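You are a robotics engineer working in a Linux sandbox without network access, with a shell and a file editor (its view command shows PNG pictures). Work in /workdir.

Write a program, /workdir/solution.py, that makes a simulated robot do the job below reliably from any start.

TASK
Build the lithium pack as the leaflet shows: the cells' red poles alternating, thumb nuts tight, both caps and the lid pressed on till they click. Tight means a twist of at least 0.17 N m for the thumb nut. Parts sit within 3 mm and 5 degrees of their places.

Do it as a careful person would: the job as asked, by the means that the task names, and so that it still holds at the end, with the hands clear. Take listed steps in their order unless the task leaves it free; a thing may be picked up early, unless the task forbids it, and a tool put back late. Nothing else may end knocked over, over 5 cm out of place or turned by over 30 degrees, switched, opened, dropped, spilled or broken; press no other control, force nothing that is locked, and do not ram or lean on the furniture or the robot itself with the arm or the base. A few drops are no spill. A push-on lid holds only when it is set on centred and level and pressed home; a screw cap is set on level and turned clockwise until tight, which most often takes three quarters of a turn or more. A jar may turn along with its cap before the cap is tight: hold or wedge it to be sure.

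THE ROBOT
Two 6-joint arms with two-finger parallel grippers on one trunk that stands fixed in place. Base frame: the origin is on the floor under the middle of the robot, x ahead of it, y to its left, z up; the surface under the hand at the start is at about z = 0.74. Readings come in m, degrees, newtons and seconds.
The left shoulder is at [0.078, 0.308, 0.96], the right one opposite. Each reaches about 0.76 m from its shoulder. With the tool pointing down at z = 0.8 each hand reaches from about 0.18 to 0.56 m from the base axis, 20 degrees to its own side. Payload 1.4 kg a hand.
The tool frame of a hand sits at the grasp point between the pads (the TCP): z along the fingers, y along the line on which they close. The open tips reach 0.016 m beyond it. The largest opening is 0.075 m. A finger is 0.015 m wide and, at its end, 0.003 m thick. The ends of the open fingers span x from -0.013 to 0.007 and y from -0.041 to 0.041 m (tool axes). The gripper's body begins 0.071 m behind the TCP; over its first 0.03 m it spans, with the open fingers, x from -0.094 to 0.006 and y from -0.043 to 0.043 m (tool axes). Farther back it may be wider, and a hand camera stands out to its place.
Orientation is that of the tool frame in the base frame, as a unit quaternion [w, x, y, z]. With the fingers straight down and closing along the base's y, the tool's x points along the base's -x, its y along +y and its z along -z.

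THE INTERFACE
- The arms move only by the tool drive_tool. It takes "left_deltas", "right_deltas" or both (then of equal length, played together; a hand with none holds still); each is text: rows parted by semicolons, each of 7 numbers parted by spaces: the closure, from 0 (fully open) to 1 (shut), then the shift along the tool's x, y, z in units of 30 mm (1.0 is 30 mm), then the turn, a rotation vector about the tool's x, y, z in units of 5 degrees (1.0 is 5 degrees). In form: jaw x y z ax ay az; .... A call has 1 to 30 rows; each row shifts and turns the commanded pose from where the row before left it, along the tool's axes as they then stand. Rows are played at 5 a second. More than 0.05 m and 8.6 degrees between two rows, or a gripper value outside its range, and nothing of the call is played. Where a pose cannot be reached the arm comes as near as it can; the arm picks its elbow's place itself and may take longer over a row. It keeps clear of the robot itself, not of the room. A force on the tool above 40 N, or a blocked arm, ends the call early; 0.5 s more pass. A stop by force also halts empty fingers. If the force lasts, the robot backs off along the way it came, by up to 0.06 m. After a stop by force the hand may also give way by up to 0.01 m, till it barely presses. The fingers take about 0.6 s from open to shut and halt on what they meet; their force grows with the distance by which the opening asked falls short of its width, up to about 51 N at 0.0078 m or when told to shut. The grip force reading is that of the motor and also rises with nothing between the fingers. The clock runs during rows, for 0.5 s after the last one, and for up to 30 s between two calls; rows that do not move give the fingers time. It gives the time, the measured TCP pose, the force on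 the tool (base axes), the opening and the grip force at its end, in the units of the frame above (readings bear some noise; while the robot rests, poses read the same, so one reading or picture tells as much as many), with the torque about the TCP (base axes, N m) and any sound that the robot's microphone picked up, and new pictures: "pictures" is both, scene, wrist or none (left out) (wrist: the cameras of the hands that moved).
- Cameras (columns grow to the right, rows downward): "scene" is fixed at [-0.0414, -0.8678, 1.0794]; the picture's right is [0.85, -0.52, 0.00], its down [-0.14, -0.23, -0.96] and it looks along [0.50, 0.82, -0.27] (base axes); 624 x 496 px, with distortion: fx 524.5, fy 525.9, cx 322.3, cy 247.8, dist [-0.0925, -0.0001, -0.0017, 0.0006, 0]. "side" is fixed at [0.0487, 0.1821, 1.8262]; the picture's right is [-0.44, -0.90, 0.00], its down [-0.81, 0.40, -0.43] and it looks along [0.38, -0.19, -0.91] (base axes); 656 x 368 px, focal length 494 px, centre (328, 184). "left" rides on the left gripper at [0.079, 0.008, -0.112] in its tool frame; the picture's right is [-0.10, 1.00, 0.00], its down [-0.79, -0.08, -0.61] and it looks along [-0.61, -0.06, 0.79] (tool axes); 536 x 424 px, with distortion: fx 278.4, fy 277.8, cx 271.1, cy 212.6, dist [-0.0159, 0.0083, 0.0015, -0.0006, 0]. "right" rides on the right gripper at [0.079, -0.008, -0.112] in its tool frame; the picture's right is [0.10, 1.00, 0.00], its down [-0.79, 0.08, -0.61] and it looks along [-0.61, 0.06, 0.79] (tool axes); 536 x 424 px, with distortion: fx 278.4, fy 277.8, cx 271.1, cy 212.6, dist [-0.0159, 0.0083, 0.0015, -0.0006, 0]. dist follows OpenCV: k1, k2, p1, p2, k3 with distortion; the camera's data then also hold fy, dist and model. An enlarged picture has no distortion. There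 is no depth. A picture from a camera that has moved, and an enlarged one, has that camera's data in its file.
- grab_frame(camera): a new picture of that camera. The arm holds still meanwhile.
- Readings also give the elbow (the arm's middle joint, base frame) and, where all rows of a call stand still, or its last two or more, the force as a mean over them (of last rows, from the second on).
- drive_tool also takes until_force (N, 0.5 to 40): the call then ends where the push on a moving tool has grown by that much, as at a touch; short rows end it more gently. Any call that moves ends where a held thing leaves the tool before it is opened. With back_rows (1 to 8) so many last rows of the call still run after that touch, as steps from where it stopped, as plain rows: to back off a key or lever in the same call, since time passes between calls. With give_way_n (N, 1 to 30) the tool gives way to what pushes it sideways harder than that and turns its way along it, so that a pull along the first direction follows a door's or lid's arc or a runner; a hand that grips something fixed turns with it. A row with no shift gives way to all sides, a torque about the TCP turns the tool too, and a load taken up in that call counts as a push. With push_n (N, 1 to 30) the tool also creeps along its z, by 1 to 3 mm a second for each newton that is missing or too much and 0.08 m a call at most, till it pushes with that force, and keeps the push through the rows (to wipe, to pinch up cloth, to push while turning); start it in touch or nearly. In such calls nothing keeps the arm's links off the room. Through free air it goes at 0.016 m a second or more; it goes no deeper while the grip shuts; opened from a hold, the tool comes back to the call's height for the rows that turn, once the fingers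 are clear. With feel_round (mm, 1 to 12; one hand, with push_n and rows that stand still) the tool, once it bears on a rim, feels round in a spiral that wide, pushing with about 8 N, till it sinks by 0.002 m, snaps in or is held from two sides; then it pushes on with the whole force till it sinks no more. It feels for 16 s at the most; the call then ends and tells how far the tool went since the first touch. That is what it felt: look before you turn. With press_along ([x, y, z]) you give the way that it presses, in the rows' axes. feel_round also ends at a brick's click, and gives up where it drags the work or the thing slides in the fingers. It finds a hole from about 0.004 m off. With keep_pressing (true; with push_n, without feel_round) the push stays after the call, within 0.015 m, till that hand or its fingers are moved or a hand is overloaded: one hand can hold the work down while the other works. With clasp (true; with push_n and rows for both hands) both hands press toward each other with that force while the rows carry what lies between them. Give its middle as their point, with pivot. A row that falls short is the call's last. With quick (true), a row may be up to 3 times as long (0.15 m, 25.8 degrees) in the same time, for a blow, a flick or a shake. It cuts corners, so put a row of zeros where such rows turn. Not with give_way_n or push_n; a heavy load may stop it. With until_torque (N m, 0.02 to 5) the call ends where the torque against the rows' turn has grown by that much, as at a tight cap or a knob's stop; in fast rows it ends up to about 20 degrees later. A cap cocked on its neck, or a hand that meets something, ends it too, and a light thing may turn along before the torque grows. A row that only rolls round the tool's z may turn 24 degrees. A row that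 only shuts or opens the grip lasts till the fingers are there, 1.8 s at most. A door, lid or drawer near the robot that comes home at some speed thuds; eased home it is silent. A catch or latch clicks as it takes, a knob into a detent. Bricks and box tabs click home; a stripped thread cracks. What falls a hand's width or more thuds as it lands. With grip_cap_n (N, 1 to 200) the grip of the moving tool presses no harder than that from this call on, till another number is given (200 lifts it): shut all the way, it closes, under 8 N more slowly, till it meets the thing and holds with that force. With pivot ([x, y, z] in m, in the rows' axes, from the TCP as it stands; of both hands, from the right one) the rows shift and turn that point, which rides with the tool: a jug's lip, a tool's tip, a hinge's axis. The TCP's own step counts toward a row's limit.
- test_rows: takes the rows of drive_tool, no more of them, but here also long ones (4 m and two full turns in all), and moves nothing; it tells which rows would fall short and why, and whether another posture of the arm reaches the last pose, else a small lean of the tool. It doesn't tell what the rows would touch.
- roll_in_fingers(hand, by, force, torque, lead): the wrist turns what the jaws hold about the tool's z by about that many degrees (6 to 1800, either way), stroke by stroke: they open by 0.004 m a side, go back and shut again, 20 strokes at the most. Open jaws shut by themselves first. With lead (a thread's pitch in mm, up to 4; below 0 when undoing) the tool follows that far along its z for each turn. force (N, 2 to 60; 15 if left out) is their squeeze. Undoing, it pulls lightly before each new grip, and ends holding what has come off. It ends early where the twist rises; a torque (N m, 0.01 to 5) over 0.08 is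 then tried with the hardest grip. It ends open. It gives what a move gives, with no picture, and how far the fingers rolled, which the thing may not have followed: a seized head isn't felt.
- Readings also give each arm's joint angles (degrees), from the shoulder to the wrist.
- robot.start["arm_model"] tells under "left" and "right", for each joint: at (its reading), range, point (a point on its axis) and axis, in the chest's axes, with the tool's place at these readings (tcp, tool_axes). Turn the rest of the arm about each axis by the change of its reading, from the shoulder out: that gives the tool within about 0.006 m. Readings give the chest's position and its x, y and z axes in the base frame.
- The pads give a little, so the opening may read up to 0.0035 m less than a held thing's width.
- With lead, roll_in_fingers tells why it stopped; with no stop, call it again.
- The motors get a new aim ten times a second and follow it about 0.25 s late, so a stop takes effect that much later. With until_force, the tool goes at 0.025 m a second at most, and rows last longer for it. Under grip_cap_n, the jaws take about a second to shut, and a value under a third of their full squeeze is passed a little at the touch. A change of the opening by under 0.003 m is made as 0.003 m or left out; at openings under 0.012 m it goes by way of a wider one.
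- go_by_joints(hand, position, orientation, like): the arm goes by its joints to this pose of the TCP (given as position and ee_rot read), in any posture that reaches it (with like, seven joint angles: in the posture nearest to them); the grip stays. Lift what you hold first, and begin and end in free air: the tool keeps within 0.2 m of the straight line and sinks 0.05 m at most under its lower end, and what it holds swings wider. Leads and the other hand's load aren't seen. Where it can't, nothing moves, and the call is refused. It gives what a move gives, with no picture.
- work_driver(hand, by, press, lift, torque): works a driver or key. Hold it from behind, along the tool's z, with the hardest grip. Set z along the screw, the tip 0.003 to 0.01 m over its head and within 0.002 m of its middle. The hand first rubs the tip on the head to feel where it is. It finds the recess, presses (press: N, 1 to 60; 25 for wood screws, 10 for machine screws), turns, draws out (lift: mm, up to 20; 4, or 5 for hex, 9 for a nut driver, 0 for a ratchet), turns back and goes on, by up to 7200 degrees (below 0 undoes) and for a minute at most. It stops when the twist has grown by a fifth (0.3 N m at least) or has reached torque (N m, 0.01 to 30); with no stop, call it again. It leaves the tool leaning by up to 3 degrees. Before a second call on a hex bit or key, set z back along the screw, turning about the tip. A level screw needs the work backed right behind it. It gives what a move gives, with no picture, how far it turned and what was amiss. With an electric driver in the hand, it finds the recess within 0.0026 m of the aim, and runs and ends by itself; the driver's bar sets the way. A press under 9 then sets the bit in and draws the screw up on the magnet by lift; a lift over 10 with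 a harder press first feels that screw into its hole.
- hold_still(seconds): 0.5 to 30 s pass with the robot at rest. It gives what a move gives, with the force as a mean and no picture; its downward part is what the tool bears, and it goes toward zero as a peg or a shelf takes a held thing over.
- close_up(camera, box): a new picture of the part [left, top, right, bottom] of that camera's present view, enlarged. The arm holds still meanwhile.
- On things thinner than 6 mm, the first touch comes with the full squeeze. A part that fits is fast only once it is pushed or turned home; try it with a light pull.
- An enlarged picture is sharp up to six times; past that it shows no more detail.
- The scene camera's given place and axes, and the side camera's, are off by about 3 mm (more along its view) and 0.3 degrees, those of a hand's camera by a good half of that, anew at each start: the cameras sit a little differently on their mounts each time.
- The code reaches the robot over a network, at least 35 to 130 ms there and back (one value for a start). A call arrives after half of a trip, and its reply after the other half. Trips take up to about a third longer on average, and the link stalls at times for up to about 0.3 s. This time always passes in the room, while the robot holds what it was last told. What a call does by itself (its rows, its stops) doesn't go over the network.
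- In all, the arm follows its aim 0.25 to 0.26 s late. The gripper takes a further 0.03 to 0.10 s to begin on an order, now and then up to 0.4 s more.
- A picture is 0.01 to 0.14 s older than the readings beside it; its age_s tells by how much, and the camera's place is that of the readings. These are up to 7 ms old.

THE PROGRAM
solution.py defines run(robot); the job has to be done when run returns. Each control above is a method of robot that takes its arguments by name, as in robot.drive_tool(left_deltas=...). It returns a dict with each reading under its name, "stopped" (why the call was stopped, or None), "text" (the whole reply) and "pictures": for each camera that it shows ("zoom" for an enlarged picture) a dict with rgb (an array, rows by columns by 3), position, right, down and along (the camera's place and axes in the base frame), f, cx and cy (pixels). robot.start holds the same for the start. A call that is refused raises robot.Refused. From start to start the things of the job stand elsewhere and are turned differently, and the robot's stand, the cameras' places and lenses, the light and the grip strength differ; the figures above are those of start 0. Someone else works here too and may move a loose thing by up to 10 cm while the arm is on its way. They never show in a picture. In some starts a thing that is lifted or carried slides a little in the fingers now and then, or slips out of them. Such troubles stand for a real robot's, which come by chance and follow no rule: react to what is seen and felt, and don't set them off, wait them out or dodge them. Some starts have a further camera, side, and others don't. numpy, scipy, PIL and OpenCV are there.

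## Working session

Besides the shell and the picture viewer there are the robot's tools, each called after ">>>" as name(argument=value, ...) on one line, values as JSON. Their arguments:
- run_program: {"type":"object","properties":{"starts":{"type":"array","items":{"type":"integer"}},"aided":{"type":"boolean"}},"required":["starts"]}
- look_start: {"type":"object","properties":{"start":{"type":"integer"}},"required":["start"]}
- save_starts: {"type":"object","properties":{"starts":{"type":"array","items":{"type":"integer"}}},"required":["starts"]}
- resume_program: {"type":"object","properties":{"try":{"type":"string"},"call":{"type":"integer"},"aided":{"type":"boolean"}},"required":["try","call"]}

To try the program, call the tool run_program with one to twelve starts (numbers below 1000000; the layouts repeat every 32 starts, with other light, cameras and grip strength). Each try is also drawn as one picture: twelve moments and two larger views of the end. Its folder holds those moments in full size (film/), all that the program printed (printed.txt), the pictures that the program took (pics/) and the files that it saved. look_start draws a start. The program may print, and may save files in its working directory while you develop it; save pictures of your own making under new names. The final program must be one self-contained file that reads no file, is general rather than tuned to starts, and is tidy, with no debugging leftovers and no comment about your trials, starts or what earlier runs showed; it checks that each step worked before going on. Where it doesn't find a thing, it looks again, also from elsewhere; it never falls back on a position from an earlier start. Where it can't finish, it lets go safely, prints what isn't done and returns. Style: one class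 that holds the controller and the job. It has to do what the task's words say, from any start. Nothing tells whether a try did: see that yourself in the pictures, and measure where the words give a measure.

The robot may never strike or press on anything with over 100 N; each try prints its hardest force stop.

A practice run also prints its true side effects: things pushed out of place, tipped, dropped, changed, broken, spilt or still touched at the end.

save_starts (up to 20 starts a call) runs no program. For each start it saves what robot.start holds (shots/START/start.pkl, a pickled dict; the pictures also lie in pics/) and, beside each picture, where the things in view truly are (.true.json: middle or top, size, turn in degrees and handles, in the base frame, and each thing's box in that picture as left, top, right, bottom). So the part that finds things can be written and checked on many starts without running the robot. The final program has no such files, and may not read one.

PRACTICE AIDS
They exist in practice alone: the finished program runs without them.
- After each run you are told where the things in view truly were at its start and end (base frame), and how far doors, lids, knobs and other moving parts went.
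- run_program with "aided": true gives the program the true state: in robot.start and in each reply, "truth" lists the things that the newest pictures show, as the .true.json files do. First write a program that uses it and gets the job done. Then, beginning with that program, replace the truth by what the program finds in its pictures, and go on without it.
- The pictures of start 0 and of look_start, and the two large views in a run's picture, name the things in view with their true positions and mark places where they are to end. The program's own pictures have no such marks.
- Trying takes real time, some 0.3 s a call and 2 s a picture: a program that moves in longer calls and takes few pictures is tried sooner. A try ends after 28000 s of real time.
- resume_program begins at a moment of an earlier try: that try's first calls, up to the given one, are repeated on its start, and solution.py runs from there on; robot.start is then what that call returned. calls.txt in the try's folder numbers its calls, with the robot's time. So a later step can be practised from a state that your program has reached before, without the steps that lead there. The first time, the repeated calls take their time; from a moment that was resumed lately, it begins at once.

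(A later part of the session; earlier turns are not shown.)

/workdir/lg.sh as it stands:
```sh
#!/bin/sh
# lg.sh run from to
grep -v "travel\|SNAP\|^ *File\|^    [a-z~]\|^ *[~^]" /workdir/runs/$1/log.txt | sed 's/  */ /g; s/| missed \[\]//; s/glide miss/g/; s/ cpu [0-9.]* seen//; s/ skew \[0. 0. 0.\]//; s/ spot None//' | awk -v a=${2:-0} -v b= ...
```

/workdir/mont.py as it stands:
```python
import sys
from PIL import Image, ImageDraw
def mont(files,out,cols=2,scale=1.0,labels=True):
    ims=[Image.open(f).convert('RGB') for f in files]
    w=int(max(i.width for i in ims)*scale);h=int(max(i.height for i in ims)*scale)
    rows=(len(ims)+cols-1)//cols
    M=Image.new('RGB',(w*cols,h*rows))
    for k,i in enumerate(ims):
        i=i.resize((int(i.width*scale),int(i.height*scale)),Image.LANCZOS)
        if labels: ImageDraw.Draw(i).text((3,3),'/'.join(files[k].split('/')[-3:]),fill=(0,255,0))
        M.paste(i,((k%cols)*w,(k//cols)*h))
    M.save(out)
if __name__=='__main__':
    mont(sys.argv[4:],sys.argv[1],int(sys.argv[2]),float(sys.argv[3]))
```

```bash
cd /workdir; ./lg.sh 036_start31 1125 1200 170; python3 mont.py tmp/a.png 2 0.7 $(ls runs/036_start31/ov/11{4,5,6}*.jpg | tail -8 | head -6)
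```

```text
1125 1662.8 look right blackcap20 redcap19 nut18 nut17 nut16 nut15 nut14 nut13 bar12 bar11 bar10 spacer9 cell5 cell4 cell3 cell2 case0  
1125 1662.8 INSPECT black cap at (75, -25) [0.3 0.3 0.8 0.1] True True
1125 1662.8 fill lid at (0, 0)
1125 1662.8 take [right lid 6 tilt 52 g5 cost 20.7 spot [0.587, -0.377]]
1126 1665.1 jaws 28.4 -> 28.3 0.0
1131 1676.7 look right lid6  
1131 1676.7 line_up right lid 6 0.0015
1132 1677.9 g [-6.9 -0.3 -3.7] [ 0.8 -0.1 -1.1] F [-10.1 -3.1 -0.9] z 127.8
1133 1678.7 g [-4.2 -0.3 -3.9] [ 0.5 -0.3 -0.8] F [1.2 0.7 1.4] z 127.6
1134 1679.5 g [-1.3 0. -3.5] [0.4 0.1 0.1] F [-11.9 -2.5 -0.2] z 127.9
1135 1680.2 g [-2.3 -0.4 -8.9] [ 0.5 0.3 -1.2] F [8.4 2.8 0.3] z 122.6
1136 1681.2 g [-4.5 -0.9 -9.7] [ 1.1 0.2 -0.9] F [13.1 3.1 -0.7] z 121.8
1139 1682.2 look right lid6  
1140 1683.3 g [-4.1 -1.3 -0.3] [ 0.5 0.1 -0.4] F [-11. -2.3 -1.3] z 131.2
1141 1684.0 g [-2.8 -1.1 -0.8] [ 0.5 0.1 -0.2] F [-12. -2.1 -0.7] z 130.7
1142 1684.8 g [-3.3 -1. -7.5] [ 0.4 0.1 -1.1] F [-1.8 0.2 0.2] z 124.0
1143 1685.8 g [-5.5 -0.2 -9.1] [ 1. 0.2 -1.1] F [ 6.4 1.2 -0.4] z 122.4
1144 1686.5 g [ -5.7 0.4 -12.5] [ 1.1 0.3 -1.3] F [-10.9 -3.7 -1.8] z 119.1
1145 1686.5 look right lid6  
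1146 1687.5 g [-5. -0. -5.4] [ 0.8 0.3 -0.8] F [-12.8 -2.2 -0.3] z 126.2
1147 1688.2 g [ -5.6 -0.8 -10.7] [ 1.1 -0. -1.3] F [9.1 2.4 0.2] z 120.8
1148 1689.0 g [ -6. -0.8 -10.4] [ 1.1 -0. -1.6] F [-10.9 -2.9 -0.7] z 121.2
1149 1689.8 g [-4.9 -0.6 -7.3] [ 0.8 -0. -1.4] F [-5.5 -0.5 0.2] z 124.2
1150 1690.5 g [ -5.9 -0.6 -14. ] [ 1.1 0. -1.8] F [ 7.3 0.9 -1.2] z 117.5
1151 1690.5 look right lid6  
1152 1691.5 g [-5.9 -1.3 -8.3] [ 1. 0.2 -1.3] F [11.4 2.5 -0.6] z 123.2
1153 1692.3 g [-4.9 -0.8 -2.8] [ 0.6 0.1 -0.7] F [-9.3 -2.1 -1. ] z 128.7
1154 1693.0 g [-5.6 0.2 -7.5] [ 1. 0.2 -1.1] F [ 2. 1.2 -0.2] z 124.1
1155 1693.8 g [ 0.7 0.7 -8.4] [0. 0. 0.1] F [-21.3 -4.9 -4.7] z 123.1
1156 1694.8 ! drive_tool {} stopped in row 1 (right hand): the force on the tool passed its limit at 40 N (the readings are from after the stop) []
1156 1694.8 TROUBLE stopped in row 1 (right hand): the force on the tool passed its limit at 40 N (the readings are from after the stop); the commanded pose is now the me
1156 1694.8 recover
1156 1694.8 search 
1156 1694.8 fill lid at (0, 0)
1156 1694.8 take [right lid 6 tilt 40 g4 cost 15.0 skew [ 0. 0. 20.] spot [0.585, -0.368]]
1157 1696.3 jaws 50.4 -> 50.0 0.0
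1157 1696.3 anchor right
1160 1698.8 look right | missed ['lid 6'] 
1161 1698.8 forget lid 6
1161 1698.8 look right | missed ['lid 6'] 
1161 1698.8 forget lid 6
1161 1698.8 TROUBLE the lid is not where it should be
1161 1698.8 recover
1161 1698.8 search lid 6
1161 1698.8 look_at 
1161 1698.8 anchor right
1164 1703.6 jaws 75.0 -> 74.9 0.1
1165 1703.6 look right | missed ['lid 6'] 
1165 1703.6 look_at 
1167 1706.4 jaws 75.0 -> 74.9 0.0
1168 1706.4 look right rack1 lid6  
1168 1706.4 fill lid at (0, 0)
1168 1706.4 take [right lid 6 tilt 52 g5 cost 20.2 spot [0.574, -0.361]]
1169 1708.2 jaws 28.4 -> 28.3 0.1
1173 1713.8 look right lid6  
1173 1713.8 line_up right lid 6 0.0015
1174 1715.0 g [ 0. -1.1 5.6] [-0.1 0. 0.4] F [9.7 1.6 1.4] z 136.5
1175 1715.7 g [-1.1 -0.6 -0.1] [0.1 0.1 0.1] F [-9.5 -1.7 0.1] z 130.8
1176 1715.7 look right lid6  
1177 1717.0 g [-1.4 -0.9 -1.2] [ 0.2 -0.2 -0. ] F [12.4 2.9 -0.4] z 102.8
1177 1717.0 line_up right lid 6 0.0012
1178 1717.7 g [0.1 0.4 2.2] [-0.1 -0.3 0.3] F [-10. -3.1 -0.4] z 106.2
1179 1717.7 look right lid6  
1180 1718.6 g [-0.4 0.7 -1.4] [-0.1 -0.3 -0.3] F [0.8 0.5 1.2] z 102.5
1181 1718.6 look right lid6  
1182 1719.7 jaws 0.0 -> 13.6 55.0
1182 1719.7 lift right 0.033
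1183 1721.3 g [ 0.1 1.4 -1.6] [-0.1 0.2 -0. ] F [-7.6 -2.3 -3. ] z 31.5
1184 1721.3 look right lid6  in hand [-1.3 0. -0.7 -0. 0.3 0. ]
1184 1721.3 set_down [right lid 6 tilt 52 g5 cost 20.2 spot [0.574, -0.361]] False
1187 1730.2 look right redcap19 nut16 nut15 bar12 lid6 cell5 cell4 cell3 cell2 rack1 case0  in hand [-1.3 -0. -0.7 -0. 0.3 0. ]
1188 1731.6 g [ 2.2 -2.7 1.4] [ 0.6 0.2 -0.4] F [ 0.6 0.1 -0.8] z 7.4
1189 1732.4 g [-1.1 0.6 -1.4] [-0.1 0.2 0.3] F [-0.8 -0.2 -1. ] z 4.6
1190 1733.5 g [1.1 0.1 3.7] [0.1 0.1 0.1] F [-5.9 2.2 1.9] z -0.3
1190 1733.5 release right 
1190 1733.5 bear right 0
1192 1735.3 jaws 28.4 -> 28.7 0.0
1192 1735.3 withdraw right lid 6
1193 1736.6 g [-0.4 0.2 -4.1] [-0.1 0. 0.4] F [ 5.8 -2.9 -1.3] z 131.9
1194 1736.6 look right redcap19 nut16 nut15 bar12 lid6 cell5 cell4 cell3 cell2 rack1 case0  
1194 1736.6 fill lid at (0, 0)
1194 1736.6 take [right lid 6 tilt 30 g3 cost 6.2]
1195 1737.7 jaws 28.4 -> 28.7 0.1
1197 1739.1 look right redcap19 nut16 nut14 bar12 bar11 lid6 cell5 cell4 cell3 cell2 rack1 case0  
1197 1739.1 line_up right lid 6 0.0015
1198 1740.4 g [-0.7 0. -1.7] [-0.2 0. 0.1] F [ 1.6 -1.3 1.2] z 131.6
1199 1740.4 look right redcap19 nut16 nut14 bar12 bar11 lid6 cell5 cell4 cell3 cell2 rack1 case0  
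1200 1741.8 g [ 0.5 -0.4 2.2] [ 0.2 -0.2 -0. ] F [ 4.3 -1.7 0.5] z 108.5
1200 1741.8 line_up right lid 6 0.0012
```

View /workdir/tmp/a.png

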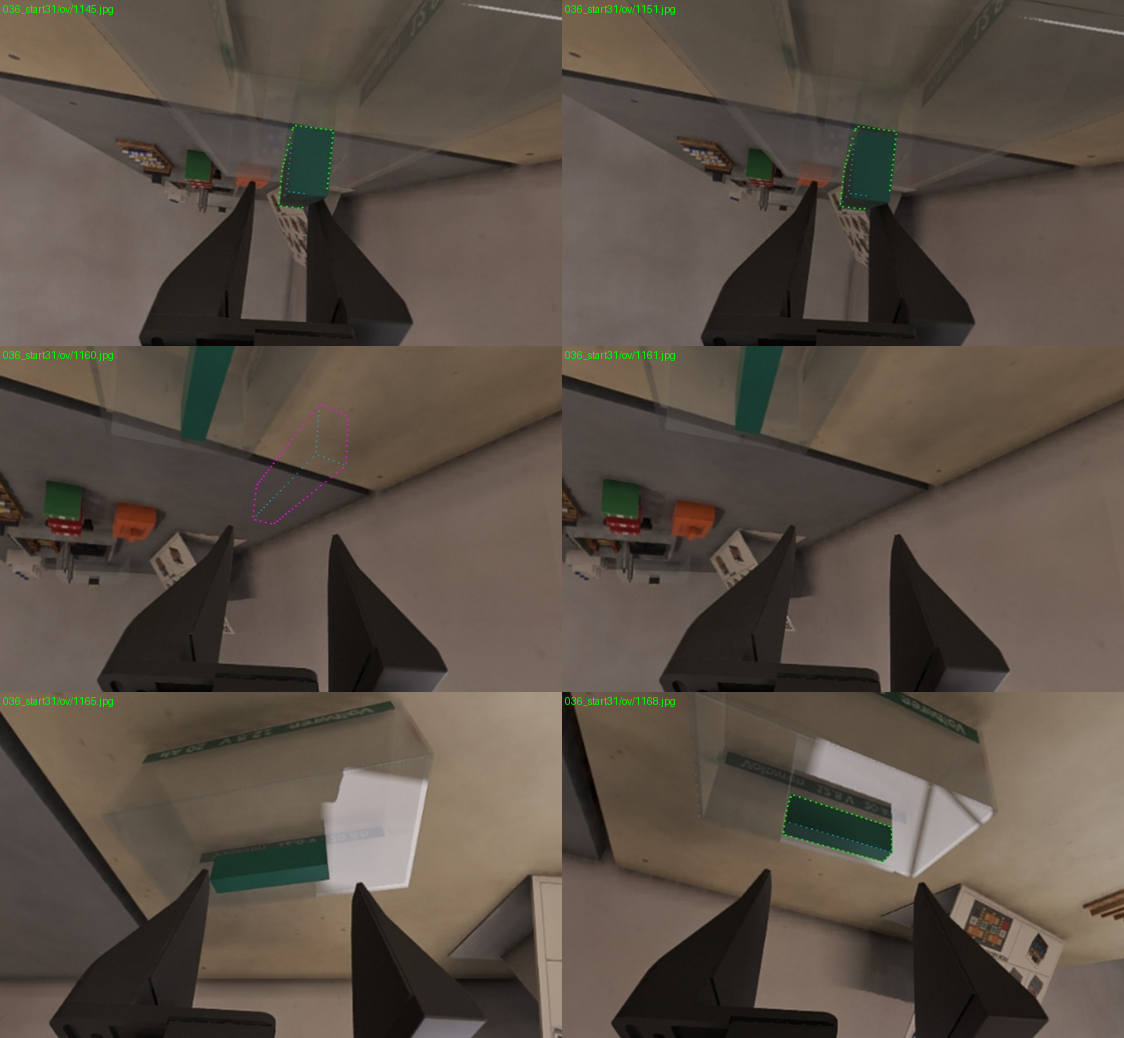

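```bash
cd /workdir; ls; wc -l src/*.py pack.py; cat solution.py; cat dev_solution.py
```

```text
__pycache__
chaos.py
dev.py
dev_solution.py
devrun.py
e1.py
e10.py
e11.py
e12.py
e13.py
e14.py
e15.py
e16.py
e17.py
e18.py
e19.py
e2.py
e20.py
e21.py
e22.py
e23.py
e24.py
e25.py
e26.py
e27.py
e3.py
e4.py
ed.py
ev.py
kin.py
lab
lg.sh
make.sh
mont.py
off.py
pack.py
pack_v1.py
pics
runs
shots
sl.sh
solution.py
src
src_tmp
src_v1
src_v2
src_v3
src_v4
src_v5
st.py
start0
t1.py
t10.py
t11.py
t12.py
t13.py
t14.py
t2.py
t20.py
t21.py
t22.py
t23.py
t3.py
t30.py
t31.py
t32.py
t33.py
t34.py
t35.py
t36.py
t37.py
t38.py
t39.py
t4.py
t40.py
t41.py
t42.py
t43.py
t44.py
t45.py
t46.py
t47.py
t48.py
t49.py
t5.py
t50.py
t51.py
t52.py
t53.py
t54.py
t55.py
t56.py
t57.py
t6.py
t60.py
t61.py
t62.py
t63.py
t64.py
t65.py
t66.py
t67.py
t68.py
t69.py
t7.py
t70.py
t71.py
t72.py
t73.py
t74.py
t75.py
t76.py
t77.py
t78.py
t79.py
t8.py
t80.py
t81.py
t82.py
t83.py
t84.py
t85.py
t9.py
tmp
top.py
   136 src/10_head.py
    42 src/20_colour.py
   197 src/30_shapes.py
    97 src/35_job.py
   128 src/40_picture.py
   576 src/60_class.py
   179 src/70_motion.py
   247 src/75_plan.py
   415 src/80_job.py
     3 src/90_run.py
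  2020 pack.py
  4040 total
import sys; sys.path.insert(0,'/workdir')
import devrun, pickle
def run(robot):
    if robot.start['time']<1000:
        b=devrun.start(robot,'/workdir/runs/036_start29/state_376.pkl')
        devrun.guarded(b,lambda:b.persist(b.fill,b.seats[6]))
    else:
        b,_=devrun.replay('036_start30',939); b.robot=devrun.Proxy(robot,939); b.things[6].lost=True
        def go():
            b.recover(); b.persist(b.fill,b.seats[-1]); b.persist(b.clear_hands)
        devrun.guarded(b,go)
import sys; sys.path.insert(0,'/workdir')
import devrun
def run(robot):
    b=devrun.start(robot); devrun.guarded(b,b.build)
```

```bash
cd /workdir; cat src/10_head.py src/70_motion.py
```

```text
"""Builds the lithium pack of the leaflet, guided by the two hand cameras.

Every part has a solid model that is fitted to the edges in the pictures.  One Kalman
filter holds the parts' poses together with the arms' errors (joint offsets, sag, camera
mounts), so each picture tells both where the parts are and where the hand truly is.
The job is a list of transfers: choose a hand and a grasp, look, pick, line up, set down, check.
"""
from itertools import product
from operator import attrgetter
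from types import SimpleNamespace as Record

import cv2
import numpy as np
from numpy.linalg import inv, norm, solve
from scipy.spatial.transform import Rotation

MM, DEG = 0.001, np.pi / 180
TABLE = 0.74
X, Y, Z = np.eye(3)


# ---------------------------------------------------------------- rigid motions

def rigid(shift=(0, 0, 0), turn=(0, 0, 0)):
    """4x4 poses from shifts and rotation vectors."""
    shift, turn = np.broadcast_arrays(np.asarray(shift, float), np.asarray(turn, float))
    pose = np.zeros(shift.shape[:-1] + (4, 4))
    pose[..., :3, :3] = Rotation.from_rotvec(turn.reshape(-1, 3).copy()).as_matrix().reshape(shift.shape + (3,))
    pose[..., :3, 3], pose[..., 3, 3] = shift, 1
    return pose


def motion(step):
    return rigid(step[..., :3], step[..., 3:])


def twist(pose):
    """Shift and rotation vector of a pose; the inverse of motion()."""
    return np.r_[pose[:3, 3], Rotation.from_matrix(pose[:3, :3]).as_rotvec()]


def adjoint(pose):
    """Carries a small motion from a pose's own axes over to its parent's."""
    axes = pose[:3, :3]
    return np.block([[axes, np.cross(pose[:3, 3], axes.T).T], [0 * axes, axes]])


def apply(pose, points):
    return points @ np.swapaxes(pose[..., :3, :3], -1, -2) + pose[..., None, :3, 3]


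def planar(x, y, z=0.0, yaw=0.0):
    return rigid(np.stack(np.broadcast_arrays(x, y, z), -1), np.multiply.outer(yaw, Z))


def heading(pose):
    return np.arctan2(pose[..., 1, 0], pose[..., 0, 0])


def raised(pose, height):
    return rigid(height * Z) @ pose


def blend(first, last, shares):
    """Poses on the straight way between two."""
    return first @ motion(np.multiply.outer(shares, twist(inv(first) @ last)))


def scatter(*sigmas):
    """A covariance from six standard deviations, in mm and degrees."""
    return np.diag(np.square(np.array(sigmas) * np.repeat([MM, DEG], 3)))


def own_axes(pose, spread):
    """Turns a covariance from the room's axes to those of a pose."""
    axes = np.kron(np.eye(2), pose[:3, :3])
    return axes.T @ spread @ axes


# ---------------------------------------------------------------- the arm

DOWN = rigid(turn=np.pi * Y)
LINKS = [((0, 0, 0), Z), ((0.02, 0, 0), Y), ((0, 0, 0.264), Y), ((0.245, 0, 0.06), Y),
         ((0, 0, -0.074), X), ((0, 0, 0), Z)]
AXES = np.array([axis for _, axis in LINKS])
FLANGE = DOWN @ rigid((0.044, 0, 0.1663))
LIMITS = np.array([[-140, -80, -62, -178, -80, -118], [140, 118, 85, -2, 80, 118]]) * DEG
FARTHEST_AIMS = np.array([[-143, -83, -70, -178, -83, -117.7], [143, 118, 88, -2, 83, 117.7]]) * DEG
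STIFFNESS = np.array([80, 75, 70, 15, 11, 11])


def chain(base, joints):
    """The frames of the six joints and, last, of the tool."""
    frames = [rigid(base)]
    for k, (shift, axis) in enumerate(LINKS):
        frames.append(frames[-1] @ rigid(shift, joints[..., k, None] * axis))
    return np.stack(frames[1:] + [frames[-1] @ FLANGE], -3)


def joints_for(base, pose):
    """Joint angles for a tool pose; they leave LIMITS where it is out of reach."""
    wrist = pose @ inv(FLANGE)
    x, y, z = np.moveaxis(wrist[..., :3, 3] - base, -1, 0)
    swing = np.arctan2(y, x)
    ahead = np.cos(swing)[..., None] * wrist[..., 0, :3] + np.sin(swing)[..., None] * wrist[..., 1, :3]
    aside = np.cos(swing)[..., None] * wrist[..., 1, :3] - np.sin(swing)[..., None] * wrist[..., 0, :3]
    pitch = np.arctan2(ahead[..., 2], wrist[..., 2, 2])
    upper, fore, drop = norm(LINKS[2][0]), norm(LINKS[3][0]), norm(LINKS[4][0])
    out, up = np.hypot(x, y) - LINKS[1][0][0] + drop * np.sin(pitch), z + drop * np.cos(pitch)
    span = np.hypot(out, up)
    shoulder = np.arctan2(out, up) - np.arccos(np.clip((upper**2 + span**2 - fore**2) / (2 * upper * span), -1, 1))
    elbow = (np.arccos(np.clip((span**2 - upper**2 - fore**2) / (2 * upper * fore), -1, 1))
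             - np.arctan2(LINKS[3][0][0], LINKS[3][0][2]))
    return np.stack([swing, shoulder, elbow, pitch - shoulder - elbow, -np.arcsin(np.clip(aside[..., 2], -1, 1)),
                     np.arctan2(aside[..., 0], aside[..., 1])], -1)


def leeway(joints):
    """How far the nearest joint is from its end."""
    return np.minimum(joints - LIMITS[0], LIMITS[1] - joints).min(-1)


def torques(frames, point, weight):
    """What a weight at a point puts on each joint."""
    axes = (frames[..., :6, :3, :3] @ AXES[..., None])[..., 0]
    return -weight * np.cross(axes, point[..., None, :] - frames[..., :6, :3, 3])[..., 2]


def own_torques(frames):
    """What the arm's own weight puts on each joint."""
    at = frames[..., :3, 3]
    lumps = [((at[..., 1, :] + at[..., 2, :]) / 2, 8.8, 1), ((at[..., 2, :] + at[..., 3, :]) / 2, 6.9, 2),
             (at[..., 4, :] + 0.04 * frames[..., 4, :3, 0], 4.9, 3), (at[..., 5, :] - 0.065 * frames[..., 5, :3, 2], 8.8, 5)]
    return sum(torques(frames, point, weight) * (np.arange(6) <= last) for point, weight, last in lumps)



    # ------------------------------------------------------------ moving

    @staticmethod
    def viewpoint(hand, x, y, z, yaw, tilt):
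        return planar(x, y * hand.side, z, yaw * DEG * hand.side) @ rigid(turn=-tilt * DEG * Y) @ DOWN

    def reach(self, hand, poses):
        """The joint readings at which the tool truly has these poses."""
        joints = joints_for(hand.base, inv(self.stand(hand)) @ poses)
        return joints - self.bend(hand, joints - hand.errors[OFFSETS])

    def tool_at(self, hand, joints):
        return self.stand(hand) @ chain(hand.base, joints + self.bend(hand, joints))[..., 6, :, :]

    def note(self, hand, reply):
        hand.opening = reply[hand.name + "_opening"]
        self.clicked |= any(sound in str(reply.get("heard")) for sound in ("snap", "click"))
        self.joints_now(hand, joints_for(hand.base, self.reading(reply, hand.name)))
        return reply

    def drive(self, hand, steps, **options):
        """Plays small motions of the commanded pose as rows.  A stop, or a row that falls short, sets the command adrift."""
        units = np.repeat([30 * MM, 5 * DEG], 3)
        for first in range(0, len(steps), 30):
            rows = ";".join(" ".join(f"{v:.5f}" for v in [hand.jaw, *(step / units)]) for step in steps[first:first + 30])
            reply = self.note(hand, self.robot.drive_tool(**{hand.name + "_deltas": rows}, **options))
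            hand.adrift |= bool(reply["stopped"]) or "out of reach" in reply["text"]
            if reply["stopped"]:
                hand.wanted = hand.joints
                if options:
                    break
                raise RuntimeError(reply["stopped"])
            for step in steps[first:first + 30]:
                hand.aim = hand.aim @ motion(step)
        return reply

    def aims(self, hand, joints):
        """What to command for these joint angles, given what load and friction hold the soft joints back."""
        return np.clip(joints + hand.trim - self.loads(hand, joints)[1] / STIFFNESS, *FARTHEST_AIMS)

    def anchor(self, hand):
        """Commands the wanted pose outright, so that the rows go on from a known one."""
        hand.trim, hand.adrift = np.zeros(6), False
        hand.aim = chain(hand.base, self.aims(hand, hand.wanted))[6]
        turn = Rotation.from_matrix(hand.aim[:3, :3]).as_quat()
        try:
            self.note(hand, self.robot.go_by_joints(hand=hand.name, position=hand.aim[:3, 3].tolist(),
                                                    orientation=np.roll(turn, 1).tolist(), like=list(hand.posture)))
        except self.robot.Refused:
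            hand.aim = chain(hand.base, hand.joints)[6]

    def follow(self, hand, path, pace=0.04, **options):
        """Moves through joint angles at so many metres a row."""
        if hand.adrift:
            self.anchor(hand)
        path = np.atleast_2d(path)
        pace = np.broadcast_to(pace, len(path))
        fine = self.between(np.c_[np.vstack([joints_for(hand.base, hand.aim), self.aims(hand, path)]), np.r_[pace[0], pace]], 2 * DEG)
        poses = chain(hand.base, fine)[:, 6]
        turns = Rotation.from_matrix((inv(poses[:-1]) @ poses[1:])[:, :3, :3]).magnitude()
        rows = np.r_[0, np.cumsum(np.maximum(norm(np.diff(poses[:, :3, 3], axis=0), axis=1) / fine[1:, 6], turns / (8.2 * DEG)) + 1e-9)]
        share = np.linspace(0, 1, int(1.25 * rows[-1]) + 2)[1:]
        share -= 0.24 * np.sin(2 * np.pi * share) / (2 * np.pi)
        poses = chain(hand.base, np.stack([np.interp(share * rows[-1], rows, column) for column in fine.T], 1))[:, 6]
        hand.wanted = path[-1]
        return self.drive(hand, [twist(step) for step in inv(np.r_[[hand.aim], poses[:-1]]) @ poses], **options)

    @staticmethod
    def between(corners, gap):
        """A line through joint angles, filled in."""
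        return np.vstack([corners[:1]] + [np.linspace(a, b, int(abs(b - a).max() / gap) + 2)[1:] for a, b in zip(corners, corners[1:])])

    def clearance(self, tools, balls, skip=(), extra=()):
        """The least gap round balls that ride on the tool, at each of its poses."""
        points = apply(tools, balls[:, :3])
        gaps = points[..., 2] - TABLE + 3 * MM
        low, high = points.min((0, 1)) - 0.06, points.max((0, 1)) + 0.06
        for thing in self.others() + [self.body, *extra]:
            for dx, dy, z0, z1, x, y in BOXES[thing.kind] * (thing not in skip and thing.parent not in self.hands):
                pose, half = self.world(thing) @ rigid(np.array([x, y, (z0 + z1) / 2]) * MM), np.array([dx, dy, z1 - z0]) * MM / 2
                extent = abs(pose[:3, :3]) @ half
                if (pose[:3, 3] + extent > low).all() and (pose[:3, 3] - extent < high).all():
                    out = abs((points - pose[:3, 3]) @ pose[:3, :3]) - half
                    gaps = np.minimum(gaps, norm(np.maximum(out, 0), axis=-1) + np.minimum(out.max(-1), 0))
        return (gaps - balls[:, 3]).min(-1)

    def room(self, hand, tools, balls, skip=(), extra=()):
        """Like clearance, with the wrist's motors as well."""
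        wrists = chain(hand.base, joints_for(hand.base, tools))[:, 3]
        return np.minimum(self.clearance(tools, balls, skip, extra), self.clearance(wrists, WRIST, (self.body, *skip), extra))

    def route(self, hand, goal):
        """A clear way to the goal's joint angles, straight or over or round things, with the room along it."""
        ends, dice = np.array([hand.wanted, goal]), np.random.default_rng(0)
        balls, tools = hand_balls(hand.opening), self.tool_at(hand, ends)
        if hand.held:
            balls = np.vstack([balls, np.pad(apply(hand.held.pose, box_points(BOXES[hand.held.kind])), ((0, 0), (0, 1)))])
        room = self.room(hand, tools, balls)
        inward = (hand.base - tools[:, :3, 3]) * [1, 1, 0]
        inward /= norm(inward, axis=1)[:, None]
        detours = [up * Z + back * inward for up, back in sorted(product((0, 0.02, 0.04, 0.07, 0.1, 0.14, 0.19), (0, 0.05, 0.1)), key=sum)]
        detours += [dice.normal(0.06 * Z, 0.05, (2, 3)) for _ in range(40)]
        ways = []
        for detour in detours:
            vias = np.clip(self.reach(hand, rigid(detour) @ tools), *(LIMITS + [[3 * DEG], [-3 * DEG]]))
            path = self.between([ends[0], *vias, ends[1]], 1.5 * DEG)
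            poses = self.tool_at(hand, path)
            away, gaps = norm(poses[:, None, :3, 3] - tools[:, :3, 3], axis=2), self.room(hand, poses, balls)
            aside = norm(poses[:, None, :2, 3] - tools[:, :2, 3], axis=2)
            if (gaps > min(0.008, room.min() - 0.006)).all():
                ways.append(Record(path=path, gaps=gaps, cost=(np.minimum(0.028, (room - 0.003 + 0.1 * away + 0.3 * aside).min(1)) - gaps).max()))
                if ways[-1].cost < 0:
                    break
        if not ways:
            raise RuntimeError(f"no clear way for the {hand.name} hand")
        return min(ways, key=by_cost)

    def travel(self, hand, pose):
        """Goes through free air, slowly where things are near, and checks that the arm got there."""
        way = self.route(hand, np.clip(self.reach(hand, pose), *(LIMITS + [[DEG], [-DEG]])))
        hand.trim = np.zeros(6)
        self.follow(hand, way.path, np.clip(0.6 * way.gaps, 0.014, 0.03 if hand.held else 0.045))
        drift = twist(inv(chain(hand.base, hand.wanted)[6]) @ chain(hand.base, hand.joints)[6])
        hand.adrift |= norm(drift[:3]) > 0.008 or norm(drift[3:]) > 3 * DEG
        if norm(drift[:3]) > 0.03:
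            hand.wanted = hand.joints
            raise RuntimeError(f"the {hand.name} arm fell short")

    def above(self, hand, pose, height):
        """A pose raised by a height, or as far as the arm reaches."""
        poses = rigid(np.linspace(0, height, 12)[:, None] * Z) @ pose
        return poses[np.r_[leeway(self.reach(hand, poses[1:])) > 2 * DEG, False].argmin()]

    def glide(self, hand, pose, pace=0.012):
        """Goes straight to a pose."""
        start = self.tool_at(hand, hand.wanted)
        shares = np.linspace(0, 1, int(norm((pose - start)[:3, 3]) / 0.008) + 2)[1:]
        path = self.reach(hand, blend(start, pose, shares))
        if leeway(path[-1]) < -7 * DEG:
            raise RuntimeError(f"the {hand.name} arm does not reach")
        return self.follow(hand, path, pace)

    @staticmethod
    def near(hand, pose, slack, point):
        """Whether a frame on the tool lies within slack of where it would with the tool at a pose."""
        shift, turn = (hand.pose @ point - pose @ point)[:3, 3], twist(inv(pose) @ hand.pose)[3:]
        return norm(shift[:2]) < slack and abs(shift[2]) < slack + 1.5 * MM and norm(turn) < 0.6 * DEG + slack / 0.15

    def settle(self, hand, pose, slack, point=np.eye(4), strain=2.5 * DEG):
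        """Nudges the tool towards a pose until it is near."""
        for _ in range(5):
            if self.near(hand, pose, slack, point):
                return
            hand.trim = np.clip(hand.trim + 0.7 * (hand.wanted - hand.joints), -strain, strain)
            self.glide(hand, pose)

    def bear(self, hand, weight):
        """Stays in place while the hand takes up a weight, or presses down with a negative one."""
        hand.weight = weight
        return self.follow(hand, hand.wanted, 0.01)

    def relax(self, hand):
        """Takes the strain out of the arm where it is."""
        hand.wanted, hand.trim = hand.joints, np.zeros(6)
        self.bear(hand, 0.0)

    def set_jaws(self, hand, opening):
        hand.jaw = float(np.clip(1 - opening / WIDEST, 0, 1))
        return self.drive(hand, np.zeros((1, 6)))

    def park(self, hand):
        pose = self.viewpoint(hand, *PARKED)
        if norm(hand.pose[:3, 3] - pose[:3, 3]) > 0.03:
            self.travel(hand, pose)

    def employ(self, hand):
        """Gets the other hand out of this one's way."""
        self.park(self.hands[hand is self.hands[0]])
```

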